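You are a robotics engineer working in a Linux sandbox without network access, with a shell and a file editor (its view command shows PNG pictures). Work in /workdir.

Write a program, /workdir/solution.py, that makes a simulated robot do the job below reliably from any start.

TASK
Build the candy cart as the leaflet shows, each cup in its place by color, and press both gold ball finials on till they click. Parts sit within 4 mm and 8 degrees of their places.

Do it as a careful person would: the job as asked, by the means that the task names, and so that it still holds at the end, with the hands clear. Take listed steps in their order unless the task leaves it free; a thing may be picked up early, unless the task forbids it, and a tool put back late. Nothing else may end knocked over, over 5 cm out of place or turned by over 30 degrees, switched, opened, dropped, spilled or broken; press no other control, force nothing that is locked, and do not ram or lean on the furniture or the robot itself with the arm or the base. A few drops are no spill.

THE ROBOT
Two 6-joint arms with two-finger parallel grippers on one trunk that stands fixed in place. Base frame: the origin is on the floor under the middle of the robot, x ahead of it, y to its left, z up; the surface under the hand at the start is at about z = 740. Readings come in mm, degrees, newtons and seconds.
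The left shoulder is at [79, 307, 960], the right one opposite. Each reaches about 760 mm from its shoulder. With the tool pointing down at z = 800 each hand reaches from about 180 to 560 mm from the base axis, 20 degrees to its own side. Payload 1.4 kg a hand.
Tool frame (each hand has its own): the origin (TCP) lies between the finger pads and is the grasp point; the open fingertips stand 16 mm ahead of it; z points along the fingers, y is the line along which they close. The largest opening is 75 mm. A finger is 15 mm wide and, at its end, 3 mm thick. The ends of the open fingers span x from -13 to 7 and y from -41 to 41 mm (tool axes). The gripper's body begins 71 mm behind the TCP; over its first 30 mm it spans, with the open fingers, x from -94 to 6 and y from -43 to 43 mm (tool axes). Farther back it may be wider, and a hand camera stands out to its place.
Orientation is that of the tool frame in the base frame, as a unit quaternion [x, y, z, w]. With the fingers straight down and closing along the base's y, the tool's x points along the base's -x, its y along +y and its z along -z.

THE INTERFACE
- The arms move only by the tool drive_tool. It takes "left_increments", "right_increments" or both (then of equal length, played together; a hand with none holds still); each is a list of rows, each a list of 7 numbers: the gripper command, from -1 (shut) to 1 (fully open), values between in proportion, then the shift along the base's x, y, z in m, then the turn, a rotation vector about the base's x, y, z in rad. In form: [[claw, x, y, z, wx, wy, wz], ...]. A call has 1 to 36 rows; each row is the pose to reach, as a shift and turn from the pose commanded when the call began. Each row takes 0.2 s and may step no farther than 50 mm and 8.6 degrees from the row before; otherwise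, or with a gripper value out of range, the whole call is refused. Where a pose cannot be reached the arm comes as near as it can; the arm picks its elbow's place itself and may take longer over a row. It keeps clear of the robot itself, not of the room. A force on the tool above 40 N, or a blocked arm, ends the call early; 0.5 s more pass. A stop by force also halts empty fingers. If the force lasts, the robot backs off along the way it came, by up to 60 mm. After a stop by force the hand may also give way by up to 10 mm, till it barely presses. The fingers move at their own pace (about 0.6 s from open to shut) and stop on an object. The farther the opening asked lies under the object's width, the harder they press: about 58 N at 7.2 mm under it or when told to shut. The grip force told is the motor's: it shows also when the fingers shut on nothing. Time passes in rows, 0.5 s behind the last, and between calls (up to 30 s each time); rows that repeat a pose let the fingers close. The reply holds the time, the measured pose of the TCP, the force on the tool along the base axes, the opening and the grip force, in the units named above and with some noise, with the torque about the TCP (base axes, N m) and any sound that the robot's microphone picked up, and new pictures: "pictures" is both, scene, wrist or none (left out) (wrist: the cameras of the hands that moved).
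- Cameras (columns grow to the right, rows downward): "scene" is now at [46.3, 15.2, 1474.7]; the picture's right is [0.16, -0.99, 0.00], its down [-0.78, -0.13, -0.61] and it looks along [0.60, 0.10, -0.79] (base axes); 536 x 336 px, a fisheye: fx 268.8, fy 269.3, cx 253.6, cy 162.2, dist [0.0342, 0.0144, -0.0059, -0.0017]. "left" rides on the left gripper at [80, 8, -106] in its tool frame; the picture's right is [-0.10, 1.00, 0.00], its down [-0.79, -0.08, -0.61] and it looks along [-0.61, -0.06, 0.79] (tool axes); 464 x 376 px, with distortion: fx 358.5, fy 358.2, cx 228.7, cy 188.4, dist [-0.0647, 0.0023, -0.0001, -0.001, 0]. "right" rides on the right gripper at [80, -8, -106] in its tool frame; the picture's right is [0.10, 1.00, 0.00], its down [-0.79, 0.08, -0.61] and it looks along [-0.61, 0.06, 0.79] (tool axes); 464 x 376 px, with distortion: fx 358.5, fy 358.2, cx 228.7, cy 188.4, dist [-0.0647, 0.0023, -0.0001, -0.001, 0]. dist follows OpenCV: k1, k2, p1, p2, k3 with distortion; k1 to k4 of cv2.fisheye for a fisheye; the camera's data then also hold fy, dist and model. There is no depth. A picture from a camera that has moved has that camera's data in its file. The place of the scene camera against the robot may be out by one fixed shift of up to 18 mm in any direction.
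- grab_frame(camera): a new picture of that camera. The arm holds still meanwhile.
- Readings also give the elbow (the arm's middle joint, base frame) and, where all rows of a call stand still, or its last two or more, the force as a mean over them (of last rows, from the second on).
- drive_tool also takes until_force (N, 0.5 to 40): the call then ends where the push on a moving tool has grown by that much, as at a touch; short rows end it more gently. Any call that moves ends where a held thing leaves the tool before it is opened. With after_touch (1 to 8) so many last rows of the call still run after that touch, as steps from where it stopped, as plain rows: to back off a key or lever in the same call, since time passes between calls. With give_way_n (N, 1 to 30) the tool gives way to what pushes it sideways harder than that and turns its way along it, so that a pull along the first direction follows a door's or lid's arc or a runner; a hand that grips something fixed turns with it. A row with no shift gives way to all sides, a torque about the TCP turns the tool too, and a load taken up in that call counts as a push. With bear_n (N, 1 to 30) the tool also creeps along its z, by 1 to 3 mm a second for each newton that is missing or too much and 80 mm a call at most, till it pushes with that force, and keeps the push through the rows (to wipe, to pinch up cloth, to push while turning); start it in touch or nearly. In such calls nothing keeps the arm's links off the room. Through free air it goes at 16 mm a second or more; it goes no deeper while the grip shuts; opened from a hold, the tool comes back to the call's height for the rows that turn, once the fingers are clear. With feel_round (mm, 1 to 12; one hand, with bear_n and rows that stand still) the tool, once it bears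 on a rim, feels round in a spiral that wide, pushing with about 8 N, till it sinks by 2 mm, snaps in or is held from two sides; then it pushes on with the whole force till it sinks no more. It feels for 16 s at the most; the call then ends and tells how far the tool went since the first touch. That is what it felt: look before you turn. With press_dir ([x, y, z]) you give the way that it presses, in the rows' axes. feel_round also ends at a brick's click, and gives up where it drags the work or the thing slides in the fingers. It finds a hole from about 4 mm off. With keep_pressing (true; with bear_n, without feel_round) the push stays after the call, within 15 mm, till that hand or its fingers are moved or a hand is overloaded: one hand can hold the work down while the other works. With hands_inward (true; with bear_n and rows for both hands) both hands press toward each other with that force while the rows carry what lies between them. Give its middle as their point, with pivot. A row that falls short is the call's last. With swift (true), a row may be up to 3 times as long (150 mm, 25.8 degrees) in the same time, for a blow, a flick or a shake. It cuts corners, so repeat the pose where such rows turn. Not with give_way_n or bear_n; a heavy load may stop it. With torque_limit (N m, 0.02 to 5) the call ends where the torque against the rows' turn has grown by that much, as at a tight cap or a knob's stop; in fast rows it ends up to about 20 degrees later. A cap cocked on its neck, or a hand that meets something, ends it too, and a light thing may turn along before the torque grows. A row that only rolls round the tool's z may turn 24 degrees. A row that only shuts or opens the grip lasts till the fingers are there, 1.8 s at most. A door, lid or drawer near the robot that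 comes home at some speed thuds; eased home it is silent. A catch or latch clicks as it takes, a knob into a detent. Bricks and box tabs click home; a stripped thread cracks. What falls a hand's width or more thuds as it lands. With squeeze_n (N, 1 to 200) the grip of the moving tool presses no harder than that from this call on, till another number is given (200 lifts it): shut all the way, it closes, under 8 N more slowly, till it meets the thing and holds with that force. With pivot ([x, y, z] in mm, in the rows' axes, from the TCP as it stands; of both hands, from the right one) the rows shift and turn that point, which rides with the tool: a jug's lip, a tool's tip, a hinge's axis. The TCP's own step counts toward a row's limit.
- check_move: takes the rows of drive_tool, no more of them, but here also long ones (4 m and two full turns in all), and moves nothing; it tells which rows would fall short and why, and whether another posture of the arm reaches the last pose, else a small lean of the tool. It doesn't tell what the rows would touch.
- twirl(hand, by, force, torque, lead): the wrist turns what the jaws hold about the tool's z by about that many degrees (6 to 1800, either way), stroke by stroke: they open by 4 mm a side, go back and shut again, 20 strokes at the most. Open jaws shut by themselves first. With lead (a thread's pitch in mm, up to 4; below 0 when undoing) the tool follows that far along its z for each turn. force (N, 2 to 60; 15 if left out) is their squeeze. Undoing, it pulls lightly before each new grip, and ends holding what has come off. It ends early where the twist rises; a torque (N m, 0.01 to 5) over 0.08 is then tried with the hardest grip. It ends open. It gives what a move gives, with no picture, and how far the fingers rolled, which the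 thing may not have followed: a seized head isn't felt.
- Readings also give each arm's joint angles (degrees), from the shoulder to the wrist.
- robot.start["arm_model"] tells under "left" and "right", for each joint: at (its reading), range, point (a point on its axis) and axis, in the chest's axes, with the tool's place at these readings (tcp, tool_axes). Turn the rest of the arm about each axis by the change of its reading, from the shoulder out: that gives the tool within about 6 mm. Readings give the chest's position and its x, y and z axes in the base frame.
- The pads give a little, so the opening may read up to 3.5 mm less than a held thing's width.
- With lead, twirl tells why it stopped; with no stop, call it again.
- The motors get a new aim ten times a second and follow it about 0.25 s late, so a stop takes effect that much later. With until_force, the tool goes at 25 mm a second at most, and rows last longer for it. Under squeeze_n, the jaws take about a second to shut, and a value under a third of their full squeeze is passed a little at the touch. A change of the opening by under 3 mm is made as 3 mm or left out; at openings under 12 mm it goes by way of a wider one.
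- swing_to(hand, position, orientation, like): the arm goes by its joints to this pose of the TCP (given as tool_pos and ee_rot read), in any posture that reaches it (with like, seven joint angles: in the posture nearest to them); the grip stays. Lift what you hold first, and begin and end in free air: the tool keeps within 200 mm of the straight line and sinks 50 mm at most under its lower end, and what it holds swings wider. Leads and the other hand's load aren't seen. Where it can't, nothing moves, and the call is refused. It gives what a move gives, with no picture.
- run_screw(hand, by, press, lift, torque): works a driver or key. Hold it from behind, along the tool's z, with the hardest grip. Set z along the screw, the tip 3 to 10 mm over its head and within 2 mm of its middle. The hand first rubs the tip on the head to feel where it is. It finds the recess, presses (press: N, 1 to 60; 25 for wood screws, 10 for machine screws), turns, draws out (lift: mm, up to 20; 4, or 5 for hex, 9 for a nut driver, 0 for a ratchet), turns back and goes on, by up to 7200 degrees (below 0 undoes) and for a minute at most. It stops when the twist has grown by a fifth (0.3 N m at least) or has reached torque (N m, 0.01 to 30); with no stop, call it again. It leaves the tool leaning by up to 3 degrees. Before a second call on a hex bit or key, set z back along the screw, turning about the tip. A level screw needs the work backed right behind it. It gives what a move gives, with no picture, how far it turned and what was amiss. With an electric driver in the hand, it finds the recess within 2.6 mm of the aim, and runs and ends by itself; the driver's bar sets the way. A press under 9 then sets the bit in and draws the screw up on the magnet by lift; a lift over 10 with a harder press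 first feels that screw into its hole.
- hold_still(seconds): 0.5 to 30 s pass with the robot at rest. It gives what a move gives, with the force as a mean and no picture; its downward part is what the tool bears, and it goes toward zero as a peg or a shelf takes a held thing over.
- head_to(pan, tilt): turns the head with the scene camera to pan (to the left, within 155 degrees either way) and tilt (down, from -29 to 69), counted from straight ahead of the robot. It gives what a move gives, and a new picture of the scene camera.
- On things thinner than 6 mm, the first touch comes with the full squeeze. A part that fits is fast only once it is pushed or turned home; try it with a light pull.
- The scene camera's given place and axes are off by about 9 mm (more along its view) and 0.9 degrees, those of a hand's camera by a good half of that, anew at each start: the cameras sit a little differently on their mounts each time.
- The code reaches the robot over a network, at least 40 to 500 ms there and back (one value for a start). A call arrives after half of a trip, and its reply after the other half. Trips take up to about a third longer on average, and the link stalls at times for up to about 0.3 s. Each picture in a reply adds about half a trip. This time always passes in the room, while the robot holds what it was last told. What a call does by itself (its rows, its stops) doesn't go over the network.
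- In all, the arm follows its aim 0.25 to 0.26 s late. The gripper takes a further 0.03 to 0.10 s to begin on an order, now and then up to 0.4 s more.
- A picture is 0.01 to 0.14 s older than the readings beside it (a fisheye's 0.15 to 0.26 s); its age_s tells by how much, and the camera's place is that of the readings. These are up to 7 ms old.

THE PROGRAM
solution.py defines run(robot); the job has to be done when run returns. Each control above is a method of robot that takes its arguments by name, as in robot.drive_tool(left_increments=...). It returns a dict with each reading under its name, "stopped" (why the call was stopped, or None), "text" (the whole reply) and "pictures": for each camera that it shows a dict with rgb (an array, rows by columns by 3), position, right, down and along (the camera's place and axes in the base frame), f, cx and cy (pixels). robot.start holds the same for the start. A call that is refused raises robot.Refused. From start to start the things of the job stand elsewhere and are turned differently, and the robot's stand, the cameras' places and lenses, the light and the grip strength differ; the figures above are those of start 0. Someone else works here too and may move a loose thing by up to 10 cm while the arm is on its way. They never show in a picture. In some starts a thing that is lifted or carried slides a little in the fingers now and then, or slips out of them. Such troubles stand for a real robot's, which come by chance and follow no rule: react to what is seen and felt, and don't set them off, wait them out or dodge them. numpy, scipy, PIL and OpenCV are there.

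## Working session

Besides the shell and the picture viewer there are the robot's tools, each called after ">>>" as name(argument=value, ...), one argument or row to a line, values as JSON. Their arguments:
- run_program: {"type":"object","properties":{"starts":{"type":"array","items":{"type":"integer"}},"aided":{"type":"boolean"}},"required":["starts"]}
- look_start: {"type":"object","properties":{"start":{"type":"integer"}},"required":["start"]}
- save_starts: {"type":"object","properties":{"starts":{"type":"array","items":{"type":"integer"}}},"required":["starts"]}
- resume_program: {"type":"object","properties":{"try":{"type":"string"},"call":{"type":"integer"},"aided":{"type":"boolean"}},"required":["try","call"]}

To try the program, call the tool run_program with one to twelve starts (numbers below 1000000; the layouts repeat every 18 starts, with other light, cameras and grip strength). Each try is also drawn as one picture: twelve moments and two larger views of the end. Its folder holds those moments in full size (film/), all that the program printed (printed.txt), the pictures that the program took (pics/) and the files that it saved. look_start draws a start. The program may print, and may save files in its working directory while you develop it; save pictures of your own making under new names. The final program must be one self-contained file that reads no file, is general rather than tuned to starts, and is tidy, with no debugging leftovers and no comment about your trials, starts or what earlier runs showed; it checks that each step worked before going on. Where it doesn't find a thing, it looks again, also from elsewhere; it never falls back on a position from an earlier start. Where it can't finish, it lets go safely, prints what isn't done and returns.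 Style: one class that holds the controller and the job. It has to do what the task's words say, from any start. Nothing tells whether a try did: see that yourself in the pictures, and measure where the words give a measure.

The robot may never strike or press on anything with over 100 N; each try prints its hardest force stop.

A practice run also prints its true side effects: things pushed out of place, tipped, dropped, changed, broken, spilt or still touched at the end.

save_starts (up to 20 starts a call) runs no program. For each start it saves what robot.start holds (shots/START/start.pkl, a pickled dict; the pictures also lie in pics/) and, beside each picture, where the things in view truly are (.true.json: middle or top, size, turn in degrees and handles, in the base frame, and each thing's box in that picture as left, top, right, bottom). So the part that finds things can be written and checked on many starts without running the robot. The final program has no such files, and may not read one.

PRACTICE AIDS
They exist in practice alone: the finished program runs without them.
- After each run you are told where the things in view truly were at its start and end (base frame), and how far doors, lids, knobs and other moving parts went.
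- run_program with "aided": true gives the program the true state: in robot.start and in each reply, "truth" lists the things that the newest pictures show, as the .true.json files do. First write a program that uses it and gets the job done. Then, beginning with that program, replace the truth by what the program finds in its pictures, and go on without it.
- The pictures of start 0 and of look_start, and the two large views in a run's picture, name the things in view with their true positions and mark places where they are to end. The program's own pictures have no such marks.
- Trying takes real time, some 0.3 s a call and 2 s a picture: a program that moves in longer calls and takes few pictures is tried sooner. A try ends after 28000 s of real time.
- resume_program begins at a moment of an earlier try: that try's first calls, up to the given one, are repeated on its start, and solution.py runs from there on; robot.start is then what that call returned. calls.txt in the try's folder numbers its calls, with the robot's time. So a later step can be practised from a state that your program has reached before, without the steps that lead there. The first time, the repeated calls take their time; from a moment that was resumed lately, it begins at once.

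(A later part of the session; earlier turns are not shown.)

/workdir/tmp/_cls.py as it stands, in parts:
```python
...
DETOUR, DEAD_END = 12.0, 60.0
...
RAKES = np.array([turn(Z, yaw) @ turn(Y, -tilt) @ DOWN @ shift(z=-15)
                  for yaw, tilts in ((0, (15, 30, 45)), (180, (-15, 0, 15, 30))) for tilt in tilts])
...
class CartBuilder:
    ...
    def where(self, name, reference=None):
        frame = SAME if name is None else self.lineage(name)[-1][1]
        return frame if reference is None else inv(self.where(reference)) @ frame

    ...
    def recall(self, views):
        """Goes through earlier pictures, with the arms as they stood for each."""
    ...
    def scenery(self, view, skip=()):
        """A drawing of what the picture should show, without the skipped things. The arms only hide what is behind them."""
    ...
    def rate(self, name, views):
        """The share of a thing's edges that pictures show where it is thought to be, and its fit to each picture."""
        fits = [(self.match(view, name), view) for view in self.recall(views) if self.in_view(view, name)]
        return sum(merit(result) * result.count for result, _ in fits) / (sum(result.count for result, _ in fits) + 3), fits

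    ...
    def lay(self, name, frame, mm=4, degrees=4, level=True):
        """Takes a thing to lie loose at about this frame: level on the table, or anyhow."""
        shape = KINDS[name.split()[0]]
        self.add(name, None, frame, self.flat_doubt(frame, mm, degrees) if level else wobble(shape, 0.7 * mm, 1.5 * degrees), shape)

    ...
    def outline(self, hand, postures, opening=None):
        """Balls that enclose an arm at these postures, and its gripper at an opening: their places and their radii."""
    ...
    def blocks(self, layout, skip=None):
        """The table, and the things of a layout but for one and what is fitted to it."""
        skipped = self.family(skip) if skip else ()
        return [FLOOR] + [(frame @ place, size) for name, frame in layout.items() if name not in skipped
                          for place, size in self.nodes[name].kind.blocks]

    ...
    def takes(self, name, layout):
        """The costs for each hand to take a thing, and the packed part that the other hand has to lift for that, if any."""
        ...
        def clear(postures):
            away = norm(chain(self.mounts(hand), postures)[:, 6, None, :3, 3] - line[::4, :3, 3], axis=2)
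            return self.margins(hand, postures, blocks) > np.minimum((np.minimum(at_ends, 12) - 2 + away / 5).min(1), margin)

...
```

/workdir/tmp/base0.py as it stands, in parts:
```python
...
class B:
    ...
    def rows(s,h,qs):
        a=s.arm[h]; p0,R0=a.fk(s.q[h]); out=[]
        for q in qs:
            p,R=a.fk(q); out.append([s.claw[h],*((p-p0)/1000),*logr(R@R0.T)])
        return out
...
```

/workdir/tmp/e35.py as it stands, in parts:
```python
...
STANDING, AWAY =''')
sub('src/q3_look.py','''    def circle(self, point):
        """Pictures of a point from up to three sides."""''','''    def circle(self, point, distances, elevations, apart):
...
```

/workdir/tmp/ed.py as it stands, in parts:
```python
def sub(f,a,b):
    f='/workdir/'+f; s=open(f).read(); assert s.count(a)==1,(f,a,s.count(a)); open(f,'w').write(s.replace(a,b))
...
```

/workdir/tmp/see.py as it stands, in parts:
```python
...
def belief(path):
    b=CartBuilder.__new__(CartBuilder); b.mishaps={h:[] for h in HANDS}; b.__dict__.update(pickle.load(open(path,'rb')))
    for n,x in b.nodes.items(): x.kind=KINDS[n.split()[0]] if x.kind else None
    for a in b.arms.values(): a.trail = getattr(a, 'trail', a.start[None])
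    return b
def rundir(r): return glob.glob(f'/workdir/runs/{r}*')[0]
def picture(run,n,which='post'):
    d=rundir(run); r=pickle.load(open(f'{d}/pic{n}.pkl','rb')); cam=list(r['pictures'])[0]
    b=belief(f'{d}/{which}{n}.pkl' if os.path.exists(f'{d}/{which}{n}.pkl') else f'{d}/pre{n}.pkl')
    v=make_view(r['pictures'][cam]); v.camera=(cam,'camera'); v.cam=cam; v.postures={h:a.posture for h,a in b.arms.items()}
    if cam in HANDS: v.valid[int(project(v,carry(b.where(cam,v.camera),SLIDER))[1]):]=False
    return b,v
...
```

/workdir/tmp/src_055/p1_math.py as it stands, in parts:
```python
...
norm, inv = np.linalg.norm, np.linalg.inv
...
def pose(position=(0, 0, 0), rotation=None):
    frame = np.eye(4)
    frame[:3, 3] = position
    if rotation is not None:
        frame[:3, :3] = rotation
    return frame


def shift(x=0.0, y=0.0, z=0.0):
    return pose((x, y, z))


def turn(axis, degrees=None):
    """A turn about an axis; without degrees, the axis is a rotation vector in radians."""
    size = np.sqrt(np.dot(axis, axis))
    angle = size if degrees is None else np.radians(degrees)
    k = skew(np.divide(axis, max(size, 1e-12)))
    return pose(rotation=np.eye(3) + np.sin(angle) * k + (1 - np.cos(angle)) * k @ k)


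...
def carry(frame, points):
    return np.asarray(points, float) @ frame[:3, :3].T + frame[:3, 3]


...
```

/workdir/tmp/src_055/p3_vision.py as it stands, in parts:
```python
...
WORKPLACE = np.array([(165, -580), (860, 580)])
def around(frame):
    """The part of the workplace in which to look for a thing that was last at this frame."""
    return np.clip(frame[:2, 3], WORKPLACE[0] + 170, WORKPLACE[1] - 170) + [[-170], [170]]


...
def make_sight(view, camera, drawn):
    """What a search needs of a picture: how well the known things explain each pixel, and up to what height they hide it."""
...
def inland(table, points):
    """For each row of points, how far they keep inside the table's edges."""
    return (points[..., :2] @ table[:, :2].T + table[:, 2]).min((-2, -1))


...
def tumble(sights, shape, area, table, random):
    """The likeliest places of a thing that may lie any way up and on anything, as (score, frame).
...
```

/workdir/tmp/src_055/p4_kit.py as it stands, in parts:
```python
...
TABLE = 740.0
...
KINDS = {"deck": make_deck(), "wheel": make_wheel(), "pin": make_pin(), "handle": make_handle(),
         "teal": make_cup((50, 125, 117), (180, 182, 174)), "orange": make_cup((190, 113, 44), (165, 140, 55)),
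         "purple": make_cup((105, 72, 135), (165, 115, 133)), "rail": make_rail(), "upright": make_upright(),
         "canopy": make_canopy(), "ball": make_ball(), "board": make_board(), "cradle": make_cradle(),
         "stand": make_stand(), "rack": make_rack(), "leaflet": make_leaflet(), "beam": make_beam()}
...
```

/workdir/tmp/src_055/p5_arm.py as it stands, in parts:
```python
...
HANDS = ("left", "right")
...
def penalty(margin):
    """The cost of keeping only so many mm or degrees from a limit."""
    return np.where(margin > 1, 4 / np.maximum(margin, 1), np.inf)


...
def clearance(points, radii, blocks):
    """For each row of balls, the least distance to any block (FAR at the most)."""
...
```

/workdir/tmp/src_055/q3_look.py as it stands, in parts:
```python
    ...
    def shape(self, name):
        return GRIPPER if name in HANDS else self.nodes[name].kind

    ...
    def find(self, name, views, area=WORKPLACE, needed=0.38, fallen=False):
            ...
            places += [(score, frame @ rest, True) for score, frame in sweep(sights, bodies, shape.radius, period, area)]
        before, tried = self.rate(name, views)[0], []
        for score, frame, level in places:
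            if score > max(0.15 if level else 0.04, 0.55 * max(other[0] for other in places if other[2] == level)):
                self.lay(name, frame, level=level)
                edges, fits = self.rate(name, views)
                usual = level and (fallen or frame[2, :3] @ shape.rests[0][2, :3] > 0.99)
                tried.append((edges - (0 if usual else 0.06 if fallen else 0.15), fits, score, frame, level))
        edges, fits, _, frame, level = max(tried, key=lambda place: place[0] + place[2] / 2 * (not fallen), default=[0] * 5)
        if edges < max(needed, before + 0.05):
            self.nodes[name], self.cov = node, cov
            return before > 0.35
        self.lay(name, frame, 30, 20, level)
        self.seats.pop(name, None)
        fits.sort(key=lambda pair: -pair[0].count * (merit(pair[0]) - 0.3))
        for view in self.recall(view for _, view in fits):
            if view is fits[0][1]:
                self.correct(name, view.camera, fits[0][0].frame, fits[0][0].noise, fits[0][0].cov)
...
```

```bash
cd /workdir; cat src/q6_job.py src/q7_run.py; cat tmp/build.py; cat tmp/tidy.py
```

```text
    # ------------------------------------------------------------ the steps

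    def sits(self, name, place):
        out, aside, turned = self.offset(name, place)
        return self.nodes[name].parent == place.base and abs(out) < 3 and aside < 4.5 and turned < 7

    def note_seats(self):
        """Notes the parts that have come to sit in a seat."""
        for part, seats in LEAFLET.items():
            for name, (k, place) in itertools.product(NAMES[part], enumerate(seats)):
                if name not in self.seats and name not in self.lost and self.sits(name, place) and (part != "ball" or name in self.clicked):
                    self.seats[name] = k
                    self.sway([name], 0.3)

    def check_seats(self):
        """Drops the parts from the notes that have left their seats."""
        self.seats = {name: k for name, k in self.seats.items() if self.sits(name, LEAFLET[name.split()[0]][k])}

    def steps_left(self):
        """The steps of the leaflet that aren't done, each as its kind of part, the parts left, and their seats."""
        return [(part, names, [place for k, place in enumerate(seats) if k not in map(self.seats.get, NAMES[part])])
                for part, seats in LEAFLET.items() if (names := [name for name in NAMES[part] if name not in self.seats])]

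    def pick_up(self, name, place):
        """Takes a part so that it can go to its seat, and returns the way. None: it was only set down in a better place.
        A ball is too small to be handed over safely, so all its grips are tried without that first."""
        shape = KINDS[name.split()[0]]
        for variant in (shape, shape.awkward) if name in NAMES["ball"] else (shape,):
            self.nodes[name].kind = variant
            way = self.way_to(name, place, self.layout())
            if np.isfinite(way.cost):
                self.take(way)
                return way
            if self.move_nearer(name, place):
                return None
        return self.juggle(name, place)

    def fit_part(self, name, place):
        way = self.pick_up(name, place)
        if way:
            self.put(way, place)
            self.expect(name in self.lost or self.sits(name, place), f"the {name} doesn't sit right")

    def free_spots(self, name, frame):
        """Places on free parts of the table for a thing that is tipped like this frame."""
        shape = self.nodes[name].kind
        spots = self.random.uniform((220, -360, 0), (600, 360, 0), (1500, 3))
        rims = spots[:, None] + at_height(np.vstack([ring(part * (shape.radius + 15), count=12) for part in (0, 0.5, 1)]), TABLE + 10)
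        room = np.minimum(clearance(rims, 0, self.blocks(self.layout(), name)[1:]), inland(self.table, rims) - 20)
        centred = pose(-carry(frame, shape.middle) * [1, 1, 0] + (TABLE - carry(frame, shape.mesh.points)[:, 2].min()) * Z) @ frame
        return [seat(pose(spot) @ turn(Z, self.random.uniform(0, 360)) @ centred, 0, base=None) for spot in spots[room > 12]]

    def move_nearer(self, name, place):
        """Sets a part down where an arm can take it to its seat, or a pin at least to a hole. Tells whether that was possible."""
        layout, plans, pin = self.layout(), [], name in NAMES["pin"]
        if all(np.isinf(costs).all() for costs in self.takes(name, layout)[0].values()):
            return False
        lies = self.nodes[name].parent is None and not (pin and layout[name][2, 2] > 0.9)
        tippings = [turn(X, angle) for angle in (0, 75, 105)] if name in NAMES["ball"] else [layout[name]] * lies
        for spot in PIN_HOLES * pin + [spot for frame in tippings for spot in self.free_spots(name, frame)[:200 // len(tippings)]]:
            if sum(cost < DETOUR for cost, _, _ in plans) < 5:
                onward = self.way_to(name, place, {**layout, name: layout.get(spot.base, SAME) @ spot.frame}).cost
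                way = self.way_to(name, spot, layout) if np.isfinite(onward) else SimpleNamespace(cost=np.inf)
                plans.append((way.cost + onward, way, spot))
        cost, way, spot = min(plans, key=lambda plan: plan[0], default=(np.inf, None, None))
        if np.isinf(cost):
            return pin and lies and place.base == "deck" and self.move_nearer(name, PIN_HOLES[0])
        self.take(way)
        self.put(way, spot)
        return True

    def rake(self, name):
        """If a thing lies on the table, pushes it with the fingertips to where a hand can take it. Tells whether it did."""
        shape, layout, plans = self.nodes[name].kind, self.layout(), []
        frame, blocks = layout[name], self.blocks(layout, name)
        hull = carry(frame, shape.hull)
        for hand, yaw, far in itertools.product(HANDS, range(0, 360, 20), (45, 90)) if hull[:, 2].min() < TABLE + 4 else ():
            axes = shift(*carry(frame, shape.middle)[:2], TABLE) @ turn(Z, yaw)
            x, y, _ = carry(inv(axes), hull).T
            push, behind = far * axes[:3, 0], x[np.abs(y) < 20].min() - 18
            stroke = [shift(behind + part * (far + 15), 0, z) for part, z in ((0, 30), (0, 0), (0.5, 0), (1, 0), (0.9, 30))]
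            strokes = axes @ np.array(stroke) @ RAKES[:, None]
            postures, room = self.postures(hand, shift(z=6) @ strokes)
            points, radii = self.outline(hand, postures, 12)
            free = np.minimum(room, clearance(points, radii, blocks)).reshape(-1, 5).min(1)
            free = np.minimum(free, clearance(points[1::5], radii, self.blocks({name: frame})))
            swept = clearance(hull + np.linspace(0.2, 1, 5)[:, None, None] * push, 0, blocks[1:]).min()
            if free.max() > 1 and swept > 0 and inland(self.table, hull + push) > 10:
                then = min(costs.min() for costs in self.takes(name, {**layout, name: pose(push) @ frame})[0].values())
                plans.append((penalty(free.max()) + penalty(swept + 2) + then + self.random.random(), hand, strokes[free.argmax()], push))
        cost, hand, stroke, push = min(plans, key=lambda plan: plan[0], default=(np.inf, None, None, None))
        if np.isinf(cost):
            return False
        self.make_room(hand)
        self.set_fingers(hand, 12)
        self.go(hand, stroke[0])
        self.glide(hand, pose((self.spot(hand, name) - frame)[:3, 3]) @ stroke[1:], 4, 0)
        self.lost[name] = pose(push) @ frame
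        return True

    def juggle(self, name, place):
        """Takes a part in any grip that it allows, and passes it from hand to hand till one can fit it. Returns that hand's way."""
        shape = self.nodes[name].kind = KINDS[name.split()[0]].awkward
        direct = {hand: self.leaves(hand, name, place).min(1) for hand in HANDS}
        onward = {hand: np.minimum(direct[hand], [2 * DETOUR + grip.cost for grip in shape.grips]) for hand in HANDS}
        costs, blocker = self.takes(name, self.layout())
        ways = [self.make_way(hand, name, costs[hand], number, blocker) for hand in HANDS for number in range(len(shape.grips))]
        ways.sort(key=lambda way: way.cost + min(direct[way.hand][way.number], DETOUR) + 2 * self.random.random())
        best, least = None, np.inf
        for way in ways[:10] if np.isfinite([cost.min() for cost in direct.values()]).any() and not blocker else ():
            cost = way.cost + direct[way.hand][way.number]
            if way.cost + DETOUR + 3 < min(cost, least):
                cost = min(cost, way.cost + DETOUR + self.meeting(way, way.hold, onward[OTHER[way.hand]])[0].cost)
            if cost < least:
                best, least = way, cost
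        if not best and not (all(np.isinf(way.cost) for way in ways) and self.rake(name)):
            self.lost[name], self.site = self.where(name), AWAY
        self.expect(best, f"no arm can fit the {name} from where it was")
        self.take(best)
        for _ in range(4):
            if self.suits(best, place):
                return best
            way, offer = self.meeting(best, self.where(best.hand, name), onward[OTHER[best.hand]])
            self.expect(np.isfinite(way.cost), f"the {name} can't be handed over")
            self.make_room(best.hand)
            self.go(best.hand, offer)
            self.look(best.hand, name)
            self.take(way)
            best = way
        self.expect(False, f"no grip suits the {name}")

    def move_deck(self):
        """Stands the deck, with what is fitted to it, where the arms can reach all parts and seats; as long as it can still be gripped."""
        family, cart = {name: self.where(name, "deck") for name in self.family("deck")}, copy.copy(KINDS["deck"])
        cart.hull = np.vstack([carry(frame, self.nodes[name].kind.hull) for name, frame in family.items()])
        cart.blocks, self.nodes["deck"].kind = self.blocks(family)[1:], cart
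        layout = {name: frame for name, frame in self.layout().items() if name == "deck" or name not in family}
        free = set(family) == {"deck", *self.seats} and np.isfinite(list(self.takes("deck", layout)[0].values())).any()
        site = self.choose_site(layout) if free else None
        if site is not None:
            way = self.best_way("deck", site, LIFT * Z, layout)
            self.expect(np.isfinite(way.cost), "no arm can move the deck")
            self.take(way)
            for name in self.seats:
                self.loosen(name, self.leeway(name) / 16)
            self.put(way, seat(site, 0, base=None))
            self.check_seats()
        self.site = self.where("deck") if site is None else site

    def set_down(self, way):
        """Puts the thing in a hand back, or else on a free part of the table."""
        way.cameras, spots = [way.hand], self.free_spots(way.name, self.where(way.name))[:40]
        spots.insert(0 if self.troubles < 4 else len(spots), way.origin)
        spots += self.free_spots(way.name, DOWN @ self.where(way.name, way.hand))[:40]
        spot = next((spot for spot in spots if self.suits(way, spot)), None)
        self.expect(spot, f"there is no room to set the {way.name} down")
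        self.put(way, spot)

    def tidy_up(self):
        """Sets down what the hands still hold, and searches for what is lost."""
        for hand, way in list(self.ways.items()):
            self.set_fingers(hand, 0, self.nodes[way.name].kind.squeeze)
            if not self.holds(way):
                self.lost[way.name] = self.where(way.name)
                self.leave(way, None)
                self.park(hand)
                self.lay(way.name, AWAY)
        for way in list(self.ways.values())[::-1]:
            self.set_down(way)
        for name in list(self.lost):
            self.search(name)

    def inspect(self):
        """Looks at the finished cart from its sides, and tells whether a part has to be fitted again."""
        verdicts = {name: [] for name in self.seats}
        for side, hand in enumerate(HANDS):
            self.make_room(hand)
            self.set_fingers(hand, 75)
            if self.view_from_side(hand, self.where("deck") @ shift(z=50), 1 - 2 * side):
                self.look(hand, "deck")
                for name in self.shown(self.latest):
                    verdicts.get(name, []).append(name not in self.doubted)
        self.lost.update({name: self.where(name) for name, seen in verdicts.items() if seen and not any(seen)})
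        self.tidy_up()
        self.check_seats()
        self.note_seats()
        return bool(self.steps_left())

    def step(self):
        """Does the next thing that is to be done, and tells whether there was one."""
        if "deck" not in self.nodes:
            self.survey()
        self.tidy_up()
        self.note_seats()
        for name in self.things():
            self.nodes[name].kind = KINDS[name.split()[0]]
        if not self.steps_left():
            return self.inspect()
        if gap(self.site, self.where("deck"))[0] > 25:
            self.move_deck()
        else:
            self.fit_part(*self.pairing(*self.steps_left()[0][1:], self.layout())[1][0])
        self.note_seats()
        return True

    def build(self):
        """Works till the cart stands or the troubles don't end; then frees the hands, and tells what is left."""
        most = 0
        while self.troubles < 10:
            try:
                if not self.step():
                    break
            except Exception as trouble:
                print(trouble)
                for hand in HANDS:
                    self.mishaps[hand].append(self.where(hand))
            self.troubles = 0 if len(self.seats) > most else self.troubles + 1
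            most = max(most, len(self.seats))
        for hand in sorted(HANDS, key=lambda hand: hand not in self.ways) * 2:
                if hand in self.ways:
                    self.set_down(self.ways[hand])
                self.park(hand)
        left = [name for names in NAMES.values() for name in names if name not in self.seats]
        print("Not fitted: " + ", ".join(left) if left else "The cart is built.")


def run(robot):
    CartBuilder(robot).build()
import glob,sys
src=''.join(open(f).read() for f in sorted(glob.glob('/workdir/src/[pq]*_*.py')))
if len(sys.argv)>1: src+='\n\n'+open(sys.argv[1]).read()
compile(src,'solution.py','exec')
open('/workdir/solution.py','w').write(src); print(len(src.splitlines()),'lines')
import ast,re,collections
src=open('/workdir/solution.py').read(); t=ast.parse(src)
words=collections.Counter(re.findall(r'\w+',src))
defs=[n.name for n in ast.walk(t) if isinstance(n,(ast.FunctionDef,ast.ClassDef))]
tops=[x.id for n in t.body if isinstance(n,ast.Assign) for tg in n.targets for x in ast.walk(tg) if isinstance(x,ast.Name)]
imps=[(a.asname or a.name) for n in t.body if isinstance(n,(ast.Import,ast.ImportFrom)) for a in n.names]
print('unused',[d for d in defs+tops+imps if words[d]<2])
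for f in ast.walk(t):
    if isinstance(f,ast.FunctionDef):
        st={n.id for n in ast.walk(f) if isinstance(n,ast.Name) and isinstance(n.ctx,ast.Store)}|{a.arg for a in f.args.args}
        ld={n.id for n in ast.walk(f) if isinstance(n,ast.Name) and isinstance(n.ctx,ast.Load)}
        if st-ld-{'_','self'}: print('local',f.name,st-ld-{'_','self'})
attrs=collections.Counter(n.attr for n in ast.walk(t) if isinstance(n,ast.Attribute) and isinstance(n.ctx,ast.Load))
sets={n.attr for n in ast.walk(t) if isinstance(n,ast.Attribute) and isinstance(n.ctx,ast.Store)}|{k.arg for n in ast.walk(t) if isinstance(n,ast.Call) and getattr(n.func,'id','')=='SimpleNamespace' for k in n.keywords}
print('attrs never read',[a for a in sets if not attrs[a]])
print('classes',[n.name for n in ast.walk(t) if isinstance(n,ast.ClassDef)])
print('long',[(i+1,len(l)) for i,l in enumerate(src.splitlines()) if len(l)>145])
print('io',re.findall(r'open\(|pickle|imread|\.load\(\S*|truth|sleep',src)[:12])
print('comments',[l.strip()[:90] for l in src.splitlines() if '#' in l and '-----' not in l])
```

```bash
cd /workdir/tmp; python3 build.py; echo '{}' > cfg.json; python3 tidy.py; cat tpin.py; echo ------; cat tplan.py; echo -----; cat x_dev.py; cat cfg.sh
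```

```text
2314 lines
unused ['__init__']
attrs never read []
classes ['CartBuilder']
long []
io ['.load(hand)', '.load(hand):']
comments ['# A face is (outlines, colour): the first outline runs anticlockwise, the others are holes', "# A body is (mesh, frame), with the frame given in the camera's axes.", 'cup.mesh.patches[-1] = cup.mesh.patches[-2]  # the candy has no sharp edge against the wal', 'cup.mesh.colours[1:33] *= 2  # the wall stands out from what lies in the shade of the hand']
from see import *
run='055_start131'; name='pin 1'
b=belief(rundir(run)+'/pre137.pkl'); V=[picture(run,n)[1] for n in (130,133,135,137)]
b.take_in(V[-1],b.lost)
last=b.lost[name]; area=around(last); shape=KINDS['pin']
sights=[make_sight(v,b.where(v.camera),b.scenery(v,[name])) for v in b.recall(V)]
places=tumble(sights,shape,area,b.table,b.random)
for s,f in places:
    b.lay(name,f,level=False); e,fits=b.rate(name,V); print(f'{s:.2f} {e:.2f}',carry(f,shape.middle),f[:3,2],[(round(merit(r),2),r.count) for r,_ in fits])
ims=[]
for sight,v in list(zip(sights,V))[1:]:
    usual=np.maximum(sight.usual,0.8*likeness(sight.tones,0.5*sight.drawn.colours[sight.drawn.face]))
    L=[likeness(sight.tones,sh*np.array(GOLD))-usual for sh in (0.45,0.85)]
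    ims.append(np.vstack([np.clip(v.image[::-1,::-1,::-1],0,255)]+[np.repeat(np.clip(128+127*l[::-1,::-1,None],0,255),3,2) for l in L]).astype(np.uint8))
cv2.imwrite('/tmp/see.png',np.hstack(ims))
print(b.where('deck'))
------
from see import *
for run,ck,name in (('055_start132',516,'upright 1'),('055_start133',978,'ball 1')):
  for tr in (1,3):
    d=rundir(run); f=f'{d}/ck{ck}.pkl'; b=belief(f); b.troubles=tr
    b.lost.clear(); shape=b.nodes[name].kind=KINDS[name.split()[0]].awkward
    layout=b.layout(); frame=layout[name]; blocks=b.blocks(layout,name); print(name,tr,frame[:3,3],'deck',b.where('deck')[:3,3],round(heading(b.where('deck'))),'in deck',b.where(name,'deck')[:3,3],b.where(name,'deck')[:3,2])
    costs,_=b.takes(name,layout); print({h:(round(c.min(),1),int(np.isfinite(c).sum())) for h,c in costs.items()})
    for hand in HANDS:
        st=grip_stations(shape,frame,LIFT*Z); po,room=b.postures(hand,st); reach=np.isfinite(penalty(room.reshape(st.shape[:3]).min(2)))
        cr=crowding(shape,frame,st,blocks,b.wide(),np.ones_like(reach)); print(hand,'reach',reach.sum(),'uncrowded',np.isfinite(cr).sum(),'both',(reach&np.isfinite(cr)).sum(),'lift',clearance(carry(frame, shape.hull) + [[LIFT*Z], [LIFT*Z + 35 * Z]], 0, blocks[1:]))
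    hull=carry(frame,shape.hull); rows=[]
    if tr==1:
      for hand,yaw,far in itertools.product(HANDS,range(0,360,20),(45,90)):
        axes = shift(*carry(frame, shape.middle)[:2], TABLE) @ turn(Z, yaw)
        x, y, _ = carry(inv(axes), hull).T
        push, behind = far * axes[:3, 0], x[np.abs(y) < 20].min() - 18
        stroke = [shift(behind + part * (far + 15), 0, z) for part, z in ((0, 30), (0, 0), (0.5, 0), (1, 0), (0.9, 30))]
        strokes = axes @ np.array(stroke) @ RAKES[:, None]
        postures, room = b.postures(hand, shift(z=6) @ strokes)
        points, radii = b.outline(hand, postures, 12)
        free = np.minimum(room, clearance(points, radii, blocks)).reshape(-1, 5).min(1)
        free = np.minimum(free, clearance(points[1::5], radii, b.blocks({name: frame})))
        swept = clearance(hull + np.linspace(0.2, 1, 5)[:, None, None] * push, 0, blocks[1:]).min()
        if free.max()>-3 and swept>-5:
            then = min(costs.min() for costs in b.takes(name, {**layout, name: pose(push) @ frame})[0].values())
            print('  ',hand,yaw,far,round(free.max(),1),round(swept,1),round(inland(b.table,hull+push)),then)
-----
import pickle, json, os, time, traceback
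np.set_printoptions(precision=1, suppress=True, linewidth=200)
CFG = json.load(open('/workdir/tmp/cfg.json'))
class Stop(BaseException): pass
class Proxy:
    def __init__(s, robot, n=0): s.r = robot; s.n = n; s.start = robot.start; s.Refused = robot.Refused; s.last = robot.start; s.t = 0
    def __getattr__(s, k):
        f = getattr(s.r, k)
        def g(**kw):
            r = f(**kw); s.n += 1; s.last = r; s.t = r.get('t', s.t)
            odd = {x: r[x] for x in r if 'sound' in x or 'heard' in x or 'reach' in x}
            if r.get('stopped') or odd or 'click' in r['text'] or 'thud' in r['text']: s.log('!!', r.get('stopped'), odd, [l for l in r['text'].splitlines() if 'click' in l or 'thud' in l])
            return r
        return g
    def log(s, *a):
        with open('dbg.txt', 'a') as f: print(f'[{s.n}]', *a, file=f)
class Dev(CartBuilder):
    def save(s, tag):
        d = {k: v for k, v in s.__dict__.items() if k not in ('robot', 'nodes', 'latest')}
        d['nodes'] = {n: SimpleNamespace(**{**x.__dict__, 'kind': bool(x.kind)}) for n, x in s.nodes.items()}
        pickle.dump(d, open(f'{tag}.pkl', 'wb'))
    def next_seats(s): return (s.steps_left() or [(None, [], [])])[0]
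    def choose_site(s, layout):
        t = time.process_time(); r = super().choose_site(layout); s.robot.log('!! site' if s.seats or s.robot.n > 45 else '  site', None if r is None else (r[:2, 3], round(heading(r))), f'{time.process_time() - t:.0f}s'); return r
    def mark(s, what): s.robot.log('==', what, f't={s.robot.t:.0f}'); s.save(f'ck{s.robot.n}')
    def restore(s, path):
        s.mishaps={h:[] for h in HANDS}; s.__dict__.update(pickle.load(open(path, 'rb')))
        for n, x in s.nodes.items(): x.kind = KINDS[n.split()[0]] if x.kind else None
        for a in s.arms.values(): a.trail = getattr(a, 'trail', a.start[None])
        if 'site' not in s.__dict__: s.site = s.where('deck') if s.sited else AWAY
        for w in s.ways.values():
            if w.number >= len(s.nodes[w.name].kind.grips): s.nodes[w.name].kind = s.nodes[w.name].kind.awkward
    def snap(s, camera):
        v = super().snap(camera); n = s.robot.n
        pickle.dump(s.robot.last, open(f'pic{n}.pkl', 'wb')); s.save(f'pre{n}'); return v
    def look(s, camera, *names):
        s.notes = []; s.named = names; r = super().look(camera, *names); s.robot.log(' look', camera[0], ' '.join(s.notes)); s.notes = None; s.save(f'post{s.robot.n}'); return r
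    def match(s, view, name, slack=0.0):
        r = super().match(view, name, slack)
        if getattr(s, 'notes', None) is not None and (name in s.named or r.count >= 20 and (merit(r) < r.needed or r.strain > 20)):
            s.notes.append(f'{name}:{r.score:.2f}/{r.count}/{r.strain:.0f}/{norm(step_between(s.where(name, view.camera), r.frame)[:3]):.1f}')
        return r
    def follow(s, hand, postures, pace=40.0, learn=0.3, strain=0):
        import sys; a = s.arms[hand]; q0, aim0, lag, sag = a.posture, a.aim, a.lag, a.sag; r = super().follow(hand, postures, pace, learn, strain)
        f = sys._getframe(1); who = f.f_code.co_name + '<' + f.f_back.f_code.co_name
        with open('moves.pkl', 'ab') as o: pickle.dump(dict(n=s.robot.n, hand=hand, q0=q0, aim0=aim0, lag=lag, sag=sag, path=np.array(postures), pace=pace, learn=learn, strain=strain, aim=a.aim, q=a.posture, who=who, load=s.load(hand), halted=bool(r['halted']), mounts=a.mounts if s.robot.n < 6 else None), o)
        return r
    def rel(s, name, place): return np.r_[s.where(name, place.base)[:3, 3] - place.frame[:3, 3], s.offset(name, place)[2]]
    def swing(s, way, place, start, size, phase):
        r0 = s.rel(way.name, place); super().swing(way, place, start, size, phase); s.robot.log('  swing', way.name, size, phase, r0, '->', s.rel(way.name, place))
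    def advance(s, way, place, out):
        r0 = s.rel(way.name, place); r = super().advance(way, place, out); s.robot.log('  adv', f'{out:.1f}', r0, '->', s.rel(way.name, place), f'{r:.1f}'); return r
    def press(s, way, place):
        n = s.robot.n; c = softness(s.mounts(way.hand), s.arms[way.hand].posture)[0]; r0 = s.rel(way.name, place); r = super().press(way, place)
        s.robot.log('  press', r, f'F{3 * (s.robot.n - n - 1)} soft {c:.1f}', r0, '->', s.rel(way.name, place)); return r
    def meeting(s, way, hold, onward):
        t = time.process_time(); w, offer = super().meeting(way, hold, onward)
        s.robot.log('  meet', way.hand, way.number, f'{way.cost:.1f} -> {w.cost:.1f}', getattr(w, 'number', None), None if offer is None else (offer[:3, 3], offer[:3, 2]), f'{time.process_time() - t:.0f}s'); return w, offer
    def line_up(s, way, place): s.tries += 1; super().line_up(way, place)
    def watch(s, way, place, side): super().watch(way, place, side); T = s.where(OTHER[way.hand]); s.robot.log('  watch', way.cameras, T[:3, 3], T[:3, 2])
    def find(s, name, views, *a):
        old = s.where(name); r = super().find(name, views, *a); T = s.where(name)
        if old[2, 3] < 4000 or not r or s.site[2, 3] < 4000: s.robot.log('!! find' if gap(old, T)[0] > 10 or not r else '  find', name, len(views), r, old[:3, 3], '->', T[:3, 3], T[:3, 2])
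        return r
    def take(s, way, *a):
        T = s.where(way.name) @ way.hold; s.tries = 0
        s.robot.log(' take', way.name, way.hand, f'#{way.number} w{way.grip.width} cost {way.cost:.1f} tilt {np.degrees(np.arccos(-T[2, 2])):.0f} at', T[:3, 3]); super().take(way, *a)
        s.robot.log('  held', s.arms[way.hand].width, step_between(SAME, s.where(way.name, way.hand) @ way.hold) * [1, 1, 1, 57.3, 57.3, 57.3])
    def insert(s, way, place):
        super().insert(way, place); s.robot.log('  in hand', step_between(SAME, s.where(way.name, way.hand) @ way.hold) * [1, 1, 1, 57.3, 57.3, 57.3])
    def put(s, way, place): super().put(way, place); s.robot.log('** put', way.name, way.hand[0], place.base, f'x{s.tries}', s.rel(way.name, place))
    def go(s, hand, tool):
        name = s.load(hand)
        if name and name in s.drops:
            s.drops.remove(name); (goal,), _ = s.postures(hand, tool)
            path = next((p for p in (s.route(hand, goal, m) for m in (25, 12, 6)) if p is not None), None)
            if path is not None:
                fine = s.divide(hand, [s.arms[hand].posture] + list(path), 15, 4); k = int(len(fine) * s.dice.random() ** 1.5) + 1
                s.follow(hand, fine[:k]); s.robot.log('!! DROP', name, f'{k}/{len(fine)}', s.where(name)[:3, 3]); s.dropped = name
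                s.set_fingers(hand, s.arms[hand].width + 9); s.set_fingers(hand, 0); raise RuntimeError('dropped')
        super().go(hand, tool)
    def sway(s, names, kept): super().sway([n for n in names if n not in s.fakes], kept)
    def circle(s, *a):
        r = super().circle(*a); s.robot.log('  circle', len(r), [(t['centre'], t['tilt']) for t in s.robot.last.get('truth', []) if 'finial' in t['name']]); return r
    def search(s, name):
        super().search(name); T = s.where(name); s.robot.log('!! at', name, s.nodes[name].parent, carry(T, s.nodes[name].kind.middle), 'x', T[:3, 0], 'y', T[:3, 1], 'z', T[:3, 2])
    def step(s):
        if CFG.get('drop') and s.troubles >= 5 and not s.ways:
            part, names, seats = s.next_seats(); name = s.dropped if s.dropped in names else names[0]; s.robot.log('!! GAVE UP', name)
            if part in ('upright', 'canopy') or 'deck' in s.lost or len(s.fakes) > 2: raise Stop
            s.fakes.append(name); s.lost.pop(name, None); s.seats[name] = next(k for k, p in enumerate(LEAFLET[part]) if p is seats[-1]); s.troubles = 0
        if CFG.get('drop') and 'deck' in s.nodes and s.next_seats()[0] is None and s.fakes: raise Stop
        part = s.next_seats()[0] if 'deck' in s.nodes else 'survey'; s.mark(f'step {part}')
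        if part == CFG.get('stop', 0): raise Stop
        try: return super().step()
        except RuntimeError as e: s.robot.log('!! TROUBLE', e); raise
        except Exception: s.robot.log('!! CRASH', traceback.format_exc()[-900:]); raise
def run(robot):
    t = time.time()
    if robot.start.get('t', 9) < 1 and len(robot.start['pictures']) == 3: 
        b = Dev(Proxy(robot)); b.resumed = False; b.dice = np.random.default_rng(int(robot.start['pictures']['scene']['rgb'].sum())); b.fakes = []; b.dropped = None
        b.drops = [NAMES[p][b.dice.integers(len(NAMES[p]))] for p in NAMES if b.dice.random() < CFG.get('drop', {}).get(p, 0)]
    else: b = Dev.__new__(Dev); b.robot = Proxy(robot, CFG['call']); b.restore(f"/workdir/runs/{CFG['try']}/ck{CFG['call']}.pkl"); b.resumed = True
    try:
        if b.resumed and CFG.get('exec'): exec(CFG['exec'], {**globals(), 'b': b})
        b.build()
    except Stop: pass
    except Exception: b.robot.log('!!', traceback.format_exc()[-700:])
    b.mark('end'); b.robot.log('** real', round(time.time() - t), 'cpu', round(time.process_time()))
echo "{\"try\":\"$1\",\"call\":$2,\"exec\":\"exec(open('/workdir/tmp/$4').read(),{**globals(),'b':b})\",\"seed\":$3}" > /workdir/tmp/cfg.json
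```

```bash
cd /workdir/tmp; export OMP_NUM_THREADS=1; cat see.py; time python3 tpin.py; grep -n "find\|search\|TROUBLE\|DROP\|GAVE" ../runs/055_start133/dbg.txt | head -40
```

```text
"""see.py run n[:name,name][@crop] ... -> /tmp/see.png : pictures of a run with the belief after each drawn in"""
from dev import *
def belief(path):
    b=CartBuilder.__new__(CartBuilder); b.mishaps={h:[] for h in HANDS}; b.__dict__.update(pickle.load(open(path,'rb')))
    for n,x in b.nodes.items(): x.kind=KINDS[n.split()[0]] if x.kind else None
    for a in b.arms.values(): a.trail = getattr(a, 'trail', a.start[None])
    return b
def rundir(r): return glob.glob(f'/workdir/runs/{r}*')[0]
def picture(run,n,which='post'):
    d=rundir(run); r=pickle.load(open(f'{d}/pic{n}.pkl','rb')); cam=list(r['pictures'])[0]
    b=belief(f'{d}/{which}{n}.pkl' if os.path.exists(f'{d}/{which}{n}.pkl') else f'{d}/pre{n}.pkl')
    v=make_view(r['pictures'][cam]); v.camera=(cam,'camera'); v.cam=cam; v.postures={h:a.posture for h,a in b.arms.items()}
    if cam in HANDS: v.valid[int(project(v,carry(b.where(cam,v.camera),SLIDER))[1]):]=False
    return b,v
if __name__=='__main__':
    ims=[]
    for a in sys.argv[2:]:
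        a,_,crop=a.partition('@'); n,_,names=a.partition(':')
        b,v=picture(sys.argv[1],int(n)); names=names.replace('_',' ').split(',') if names else b.shown(v)
        if names==['none']: im=np.ascontiguousarray(bright(v.image)[...,::-1]); im=im if v.cam=='scene' else np.ascontiguousarray(im[::-1,::-1])
        else: im=overlay(v,b.bodies(names,v.camera),b.scenery(v,names),sc=3 if crop else 1,crop=int(crop) if crop else None,text=n,spacing=4)
        s=min(1,620/max(im.shape[:2])); ims.append(cv2.resize(im,None,fx=s,fy=s,interpolation=cv2.INTER_AREA))
    grid(ims,'/tmp/see.png',min(len(ims),3 if max(i.shape[1] for i in ims)<500 else 2))
0.47 0.36 [455.83 -53.53 812.36] [-0.13  0.99  0.06] [(np.float64(0.25), 10), (np.float64(0.39), 50), (np.float64(0.36), 54), (np.float64(0.38), 60)]
0.40 0.21 [453.57 -44.98 814.9 ] [ 0.26 -0.81 -0.52] [(np.float64(0.24), 11), (np.float64(0.3), 45), (np.float64(0.15), 55), (np.float64(0.2), 53)]
0.39 0.15 [453.78 -48.35 815.27] [ 0.34 -0.08 -0.94] [(0.0, 0), (np.float64(0.19), 44), (np.float64(0.18), 43), (np.float64(0.12), 52)]
0.39 0.26 [457.45 -46.27 806.86] [-0.41 -0.28  0.87] [(0.0, 0), (np.float64(0.3), 35), (np.float64(0.29), 35), (np.float64(0.23), 35)]
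0.37 0.19 [451.32 -49.75 816.23] [ 0.64  0.3  -0.71] [(0.0, 0), (np.float64(0.21), 52), (np.float64(0.22), 53), (np.float64(0.14), 56)]
0.25 0.28 [453.78 -48.35 815.27] [ 0.1  -0.99  0.12] [(np.float64(0.14), 11), (np.float64(0.38), 40), (np.float64(0.2), 59), (np.float64(0.37), 45)]
0.21 0.21 [455.59 -53.74 812.38] [-0.7  -0.09  0.71] [(0.0, 0), (np.float64(0.31), 33), (np.float64(0.24), 36), (np.float64(0.12), 38)]
0.19 0.17 [457.48 -47.7  807.19] [ 0.41  0.34 -0.85] [(0.0, 0), (np.float64(0.2), 28), (np.float64(0.2), 40), (np.float64(0.11), 37)]
0.18 0.25 [453.78 -48.35 815.27] [-0.34  0.08  0.94] [(0.0, 0), (np.float64(0.32), 35), (np.float64(0.21), 36), (np.float64(0.26), 38)]
0.17 0.24 [453.57 -44.98 814.9 ] [-0.51 -0.57  0.64] [(0.0, 0), (np.float64(0.28), 30), (np.float64(0.32), 38), (np.float64(0.16), 43)]
0.16 0.13 [455.3  -54.16 813.04] [-0.13 -0.06 -0.99] [(0.0, 0), (np.float64(0.12), 52), (np.float64(0.11), 46), (np.float64(0.17), 56)]
0.15 0.22 [457.48 -47.7  807.19] [ 0.07 -0.94 -0.34] [(np.float64(0.16), 11), (np.float64(0.28), 31), (np.float64(0.14), 40), (np.float64(0.27), 49)]
[[ -0.71  -0.7    0.   470.91]
 [  0.7   -0.71  -0.   -18.81]
 [  0.    -0.     1.   805.82]
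 [  0.     0.     0.     1.  ]]
2:[30]   find rack 12 True [345.6 354.7 758. ] -> [345.6 354.7 758. ] [0. 0. 1.]
3:[30]   find deck 12 True [511.7  65.6 806. ] -> [511.7  65.6 806. ] [0. 0. 1.]
4:[30]   find canopy 12 True [ 604.7 -246.2  757.3] -> [ 604.7 -246.2  757.3] [-0.  0.  1.]
132:[255] !! DROP handle 2/27 [328.4 118.1 812.3]
134:[257] !! TROUBLE dropped
138:[276] !! find handle 4 False [   0.    0. 5000.] -> [   0.    0. 5000.] [0. 0. 1.]
139:[294] !! find handle 11 False [   0.    0. 5000.] -> [   0.    0. 5000.] [0. 0. 1.]
140:[294] !! TROUBLE the handle is nowhere to be seen
144:[308] !! find handle 4 False [   0.    0. 5000.] -> [   0.    0. 5000.] [0. 0. 1.]
145:[330] !! find handle 13 False [   0.    0. 5000.] -> [   0.    0. 5000.] [0. 0. 1.]
146:[330] !! TROUBLE the handle is nowhere to be seen
150:[344] !! find handle 4 False [   0.    0. 5000.] -> [   0.    0. 5000.] [0. 0. 1.]
151:[366] !! find handle 13 False [   0.    0. 5000.] -> [   0.    0. 5000.] [0. 0. 1.]
152:[366] !! TROUBLE the handle is nowhere to be seen
156:[380] !! find handle 4 False [   0.    0. 5000.] -> [   0.    0. 5000.] [0. 0. 1.]
157:[404] !! find handle 14 False [   0.    0. 5000.] -> [   0.    0. 5000.] [0. 0. 1.]
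158:[404] !! TROUBLE the handle is nowhere to be seen
159:[404] !! GAVE UP handle
209:[492] !! DROP rail 1 11/37 [421.6 263.6 844.2]
210:[494] !! TROUBLE dropped
214:[513] !! find rail 1 4 True [   0.    0. 5000.] -> [446.3 225.2 755.5] [-0.7 -0.7 -0.2]
222:[516] !! TROUBLE the rail 1 isn't where it was
226:[530] !! find rail 1 4 True [446.4 225.2 755.5] -> [475.5 164.5 742.9] [-0.6 -0.8  0. ]
238:[543] !! TROUBLE the left arm was held up
242:[562] !! find rail 1 4 True [   0.    0. 5000.] -> [472.7 166.8 742.9] [-0.6 -0.8  0. ]
298:[685] !! DROP upright 2 19/35 [616.4 151.6 893.4]
300:[687] !! TROUBLE dropped
304:[706] !! find upright 2 4 True [   0.    0. 5000.] -> [564.2 170.7 744.8] [-0.4  0.9  0.2]
416:[946] !! DROP ball 1 46/77 [349.7 -19.1 968.8]
418:[948] !! TROUBLE dropped
422:[967] !! find ball 1 4 True [   0.    0. 5000.] -> [374.  -47.2 744.5] [-0.6  0.4  0.7]
425:[978] !! TROUBLE no arm can fit the ball 1 from where it was
429:[992] !! find ball 1 4 True [362.  -41.3 760.5] -> [372.  -46.7 743.1] [-0.4  0.3  0.9]
433:[1003] !! TROUBLE no arm can fit the ball 1 from where it was
437:[1017] !! find ball 1 4 True [362.1 -41.4 760.4] -> [368.2 -43.4 740. ] [-0.  0.  1.]
440:[1028] !! GAVE UP ball 1
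real	0m6.546s
user	0m6.359s
sys	0m0.172s
```

```bash
cd /workdir/tmp; export OMP_NUM_THREADS=1; time python3 tplan.py
```

```text
upright 1 1 [514.2  161.11 743.  ] deck [447.94  39.49 805.25] 29 in deck [117.06  74.13 -62.11] [ 0.09 -1.   -0.  ]
{'left': (np.float64(inf), 0), 'right': (np.float64(inf), 0)}
left reach 10 uncrowded 1 both 0 lift [ 9.92 -2.84]
right reach 25 uncrowded 1 both 0 lift [ 9.92 -2.84]
   left 260 45 5.7 -2.2 237 inf
   left 280 45 5.9 -2.2 253 inf
   left 280 90 -2.3 -0.9 261 inf
   left 300 45 -1.6 5.7 267 inf
upright 1 3 [514.2  161.11 743.  ] deck [447.94  39.49 805.25] 29 in deck [117.06  74.13 -62.11] [ 0.09 -1.   -0.  ]
{'left': (np.float64(inf), 0), 'right': (np.float64(inf), 0)}
left reach 10 uncrowded 1 both 0 lift [ 9.92 -2.84]
right reach 25 uncrowded 1 both 0 lift [ 9.92 -2.84]
ball 1 1 [362.03 -41.19 760.44] deck [465.22  19.44 805.42] 149 in deck [ 56.91 105.43 -44.64] [-0.57 -0.06 -0.82]
{'left': (np.float64(inf), 0), 'right': (np.float64(inf), 0)}
left reach 111 uncrowded 0 both 0 lift [12.73 20.89]
right reach 117 uncrowded 0 both 0 lift [12.73 20.89]
   left 340 45 -0.8 9.2 148 7.247064734399076
   right 100 45 -0.5 7.8 98 inf
   right 120 45 -1.0 11.8 83 5.831420134391216
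ball 1 3 [362.03 -41.19 760.44] deck [465.22  19.44 805.42] 149 in deck [ 56.91 105.43 -44.64] [-0.57 -0.06 -0.82]
{'left': (np.float64(inf), 0), 'right': (np.float64(inf), 0)}
left reach 111 uncrowded 0 both 0 lift [12.73 20.89]
right reach 117 uncrowded 0 both 0 lift [12.73 20.89]
real	0m8.289s
user	0m7.887s
sys	0m0.400s
```

```bash
cd /workdir/tmp; export OMP_NUM_THREADS=1; cat ed.py; cat > e40.py <<'EOF'
from ed import *
sub('src/q3_look.py','''        edges, fits, _, frame, level = max(tried, key=lambda place: place[0] + place[2] / 2 * (not fallen), default=[0] * 5)
        if edges < max(needed, before + 0.05):''','''        edges, fits, score, frame, level = max(tried, key=lambda place: place[0] + place[2] / 2 * (not fallen), default=[0] * 5)
        if edges < max(needed - score / 4 * (not level), before + 0.05):''')
sub('src/q6_job.py','''range(0, 360, 20), (45, 90))''','''range(0, 360, 15), (25, 45, 90))''')
sub('src/q6_job.py','''            if free.max() > 1 and swept > 0 and inland(self.table, hull + push) > 10:
                then = min(costs.min() for costs in self.takes(name, {**layout, name: pose(push) @ frame})[0].values())
                plans.append((penalty(free.max()) + penalty(swept + 2) + then + self.random.random(), hand, strokes[free.argmax()], push))
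''','''            if free.max() > 0 and swept > -3 and inland(self.table, hull + push) > 10:
                then = min(DEAD_END, *(costs.min() for costs in self.takes(name, {**layout, name: pose(push) @ frame})[0].values()))
                cost = 2 * penalty(free.max() + 1) + 2 * penalty(swept + 4) + then + 25 / far + self.random.random()
                plans.append((cost, hand, strokes[free.argmax()], push))
''')
EOF
python3 e40.py; cat > tplan2.py <<'EOF'
from see import *
import time
class Done(Exception): pass
for run,ck,name in (('055_start132',516,'upright 1'),('055_start133',978,'ball 1')):
    d=rundir(run); f=f'{d}/ck{ck}.pkl'; b=belief(f); b.troubles=1
    b.lost.clear(); shape=b.nodes[name].kind=KINDS[name.split()[0]].awkward
    for it in range(3):
        layout=b.layout(); frame=layout[name]; blocks=b.blocks(layout,name); hull=carry(frame,shape.hull); rows=[]; t=time.time()
        for hand,yaw,far in itertools.product(HANDS,range(0,360,15),(25,45,90)):
            axes = shift(*carry(frame, shape.middle)[:2], TABLE) @ turn(Z, yaw)
            x, y, _ = carry(inv(axes), hull).T
            push, behind = far * axes[:3, 0], x[np.abs(y) < 20].min() - 18
            stroke = [shift(behind + part * (far + 15), 0, z) for part, z in ((0, 30), (0, 0), (0.5, 0), (1, 0), (0.9, 30))]
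            strokes = axes @ np.array(stroke) @ RAKES[:, None]
            postures, room = b.postures(hand, shift(z=6) @ strokes)
            points, radii = b.outline(hand, postures, 12)
            free = np.minimum(room, clearance(points, radii, blocks)).reshape(-1, 5).min(1)
            free = np.minimum(free, clearance(points[1::5], radii, b.blocks({name: frame})))
            swept = clearance(hull + np.linspace(0.2, 1, 5)[:, None, None] * push, 0, blocks[1:]).min()
            if free.max()>0 and swept>-3:
                then = min(DEAD_END,*(costs.min() for costs in b.takes(name, {**layout, name: pose(push) @ frame})[0].values()))
                cost=2 * penalty(free.max() + 1) + 2 * penalty(swept + 4) + then + 25 / far
                print('  ',name,hand,yaw,far,round(free.max(),1),round(swept,1),round(inland(b.table,hull+push)),round(then,1),round(float(cost),1)); rows.append((float(cost),push,then))
        print('time',time.time()-t)
        if not rows: break
        c,push,then=min(rows,key=lambda r:r[0]); b.nodes[name].frame=pose(push)@frame
        if then<DEAD_END: break
EOF
python3 tplan2.py
```

```text
def sub(f,a,b):
    f='/workdir/'+f; s=open(f).read(); assert s.count(a)==1,(f,a,s.count(a)); open(f,'w').write(s.replace(a,b))
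def between(f,a,b,new):
    f='/workdir/'+f; s=open(f).read(); i=s.index(a); j=s.index(b,i) if b else len(s); open(f,'w').write(s[:i]+new+s[j:])
   upright 1 left 255 25 5.6 -0.8 238 60.0 64.7
   upright 1 left 255 45 1.3 -1.3 233 60.0 67.0
   upright 1 left 270 25 7.2 -0.8 245 60.0 64.5
   upright 1 left 270 45 5.9 -2.9 245 60.0 69.3
   upright 1 left 285 25 5.2 -0.3 251 60.0 64.5
   upright 1 left 285 45 3.1 -2.4 256 60.0 67.4
time 1.494694471359253
   upright 1 left 255 25 0.2 -2.5 245 60.0 73.2
   upright 1 left 270 25 5.9 -2.7 251 60.0 68.2
   upright 1 left 270 45 1.2 -2.3 251 60.0 69.0
   upright 1 left 285 25 2.0 -2.6 258 60.0 69.4
time 1.5203635692596436
time 1.4646093845367432
   ball 1 left 330 25 0.7 6.6 127 7.6 14.2
   ball 1 left 345 25 0.3 7.8 130 60.0 67.8
   ball 1 right 105 25 3.0 9.9 99 5.7 9.2
   ball 1 right 105 45 1.2 11.4 94 60.0 64.7
   ball 1 right 120 25 2.4 8.9 93 5.7 9.7
time 2.9272451400756836
```

```bash
cd /workdir/tmp; export OMP_NUM_THREADS=1; cat > e41.py <<'EOF'
from ed import *
sub('src/q6_job.py','''free.max() > 0 and swept > -3 and''','''min(free.max(), swept) > 0 and''')
sub('src/q6_job.py','''2 * penalty(free.max() + 1) + 2 * penalty(swept + 4) + then''','''2 * penalty(free.max() + 1) + penalty(swept + 2) + then''')
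EOF
python3 e41.py; ls ../runs/055_start133 | grep pic | sed 's/pic//;s/.pkl//' | sort -n | awk '$1>255 && $1<410' | tr '\n' ' '; cat > tneg.py <<'EOF'
from see import *
run='055_start133'; name='handle'; d=rundir(run)
ns=sorted(int(f.split('pic')[-1][:-4]) for f in glob.glob(d+'/pic*.pkl'))
for lo,hi in ((258,276),(258,294),(295,308),(295,330),(331,344),(367,380)):
    use=[n for n in ns if lo<=n<=hi]
    b=belief(d+f'/pre{use[-1]}.pkl'); V=[picture(run,n)[1] for n in use]
    last=b.lost[name]; area=around(last) if len(use)<6 else WORKPLACE; shape=KINDS['handle']
    sights=[make_sight(v,b.where(v.camera),b.scenery(v,[name])) for v in b.recall(V)]
    places=tumble(sights,shape,area,b.table,b.random); out=[]
    for s,f in places[:6]:
        b.lay(name,f,level=False); e,fits=b.rate(name,V); out.append(f'{s:.2f}/{e:.2f}->{e-0.06+s/4:.2f}')
    print(len(use),out)
EOF
time python3 tneg.py
```

```text
265 266 269 271 273 279 281 283 287 289 291 293 297 298 301 303 305 311 313 315 317 319 323 325 327 329 333 334 337 339 341 347 349 351 353 357 359 361 363 365 369 370 373 375 377 383 385 387 389 391 395 397 399 401 403 407 409 5 ['0.00/0.05->-0.01', '0.00/0.00->-0.06', '0.00/0.00->-0.06', '0.00/0.00->-0.06', '0.00/0.00->-0.06', '0.00/0.00->-0.06']
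12 ['0.05/0.14->0.09', '0.05/0.14->0.09', '0.05/0.14->0.09', '0.04/0.13->0.08', '0.04/0.13->0.08', '0.04/0.11->0.06']
5 ['0.00/0.00->-0.06', '0.00/0.00->-0.06', '0.00/0.00->-0.06', '0.00/0.00->-0.06', '0.00/0.00->-0.06', '0.00/0.00->-0.06']
14 ['-0.02/0.16->0.10', '-0.02/0.13->0.06', '-0.02/0.15->0.09', '-0.02/0.12->0.05', '-0.03/0.12->0.06', '-0.03/0.12->0.05']
5 ['0.00/0.00->-0.06', '0.00/0.01->-0.05', '0.00/0.00->-0.06', '0.00/0.02->-0.04', '0.00/0.00->-0.06', '0.00/0.03->-0.03']
5 ['0.00/0.00->-0.06', '0.00/0.00->-0.06', '0.00/0.00->-0.06', '0.00/0.00->-0.06', '0.00/0.00->-0.06', '0.00/0.00->-0.06']
real	0m46.519s
user	0m43.851s
sys	0m2.767s
```

```bash
cd /workdir/tmp; grep -n "==\|DROP\|TROUBLE\|GAVE" ../runs/055_start131/dbg.txt | head -24; grep -n "==" ../runs/055_start133/dbg.txt | tail -8; python3 build.py x_dev.py; echo '{"try":"055_start133","call":978,"exec":"b.drops=[]; b.troubles=0"}' > cfg.json; ls ../runs | tail -8
```

```text
1:[0] == step survey t=0
14:[48] == step wheel t=105
32:[74] == step wheel t=145
51:[106] == step pin t=192
57:[119] !! DROP pin 1 14/74 [456.8 -55.3 842. ]
58:[121] !! TROUBLE dropped
59:[121] == step pin t=224
64:[167] !! TROUBLE the pin 1 is nowhere to be seen
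65:[167] == step pin t=317
70:[206] !! TROUBLE the pin 1 is nowhere to be seen
71:[206] == step pin t=423
76:[245] !! TROUBLE the pin 1 is nowhere to be seen
77:[245] == step pin t=529
82:[286] !! TROUBLE the pin 1 is nowhere to be seen
83:[286] !! GAVE UP pin 1
84:[286] == step pin t=635
100:[318] == step pin t=701
118:[355] == step handle t=768
134:[382] == step teal t=812
148:[405] == step orange t=844
162:[429] == step purple t=880
180:[461] == step rail t=934
194:[486] == step rail t=980
215:[527] == step upright t=1051
394:[890] == step ball t=1977
410:[932] == step ball t=2059
419:[948] == step ball t=2108
426:[978] == step ball t=2199
432:[1003] == step ball t=2284
434:[1003] == step ball t=2284
441:[1028] == step board t=2369
455:[1052] == end t=2426
2426 lines
051_start118
052_start118
053_start121
054_start122
055_start130
055_start131
055_start132
055_start133
```

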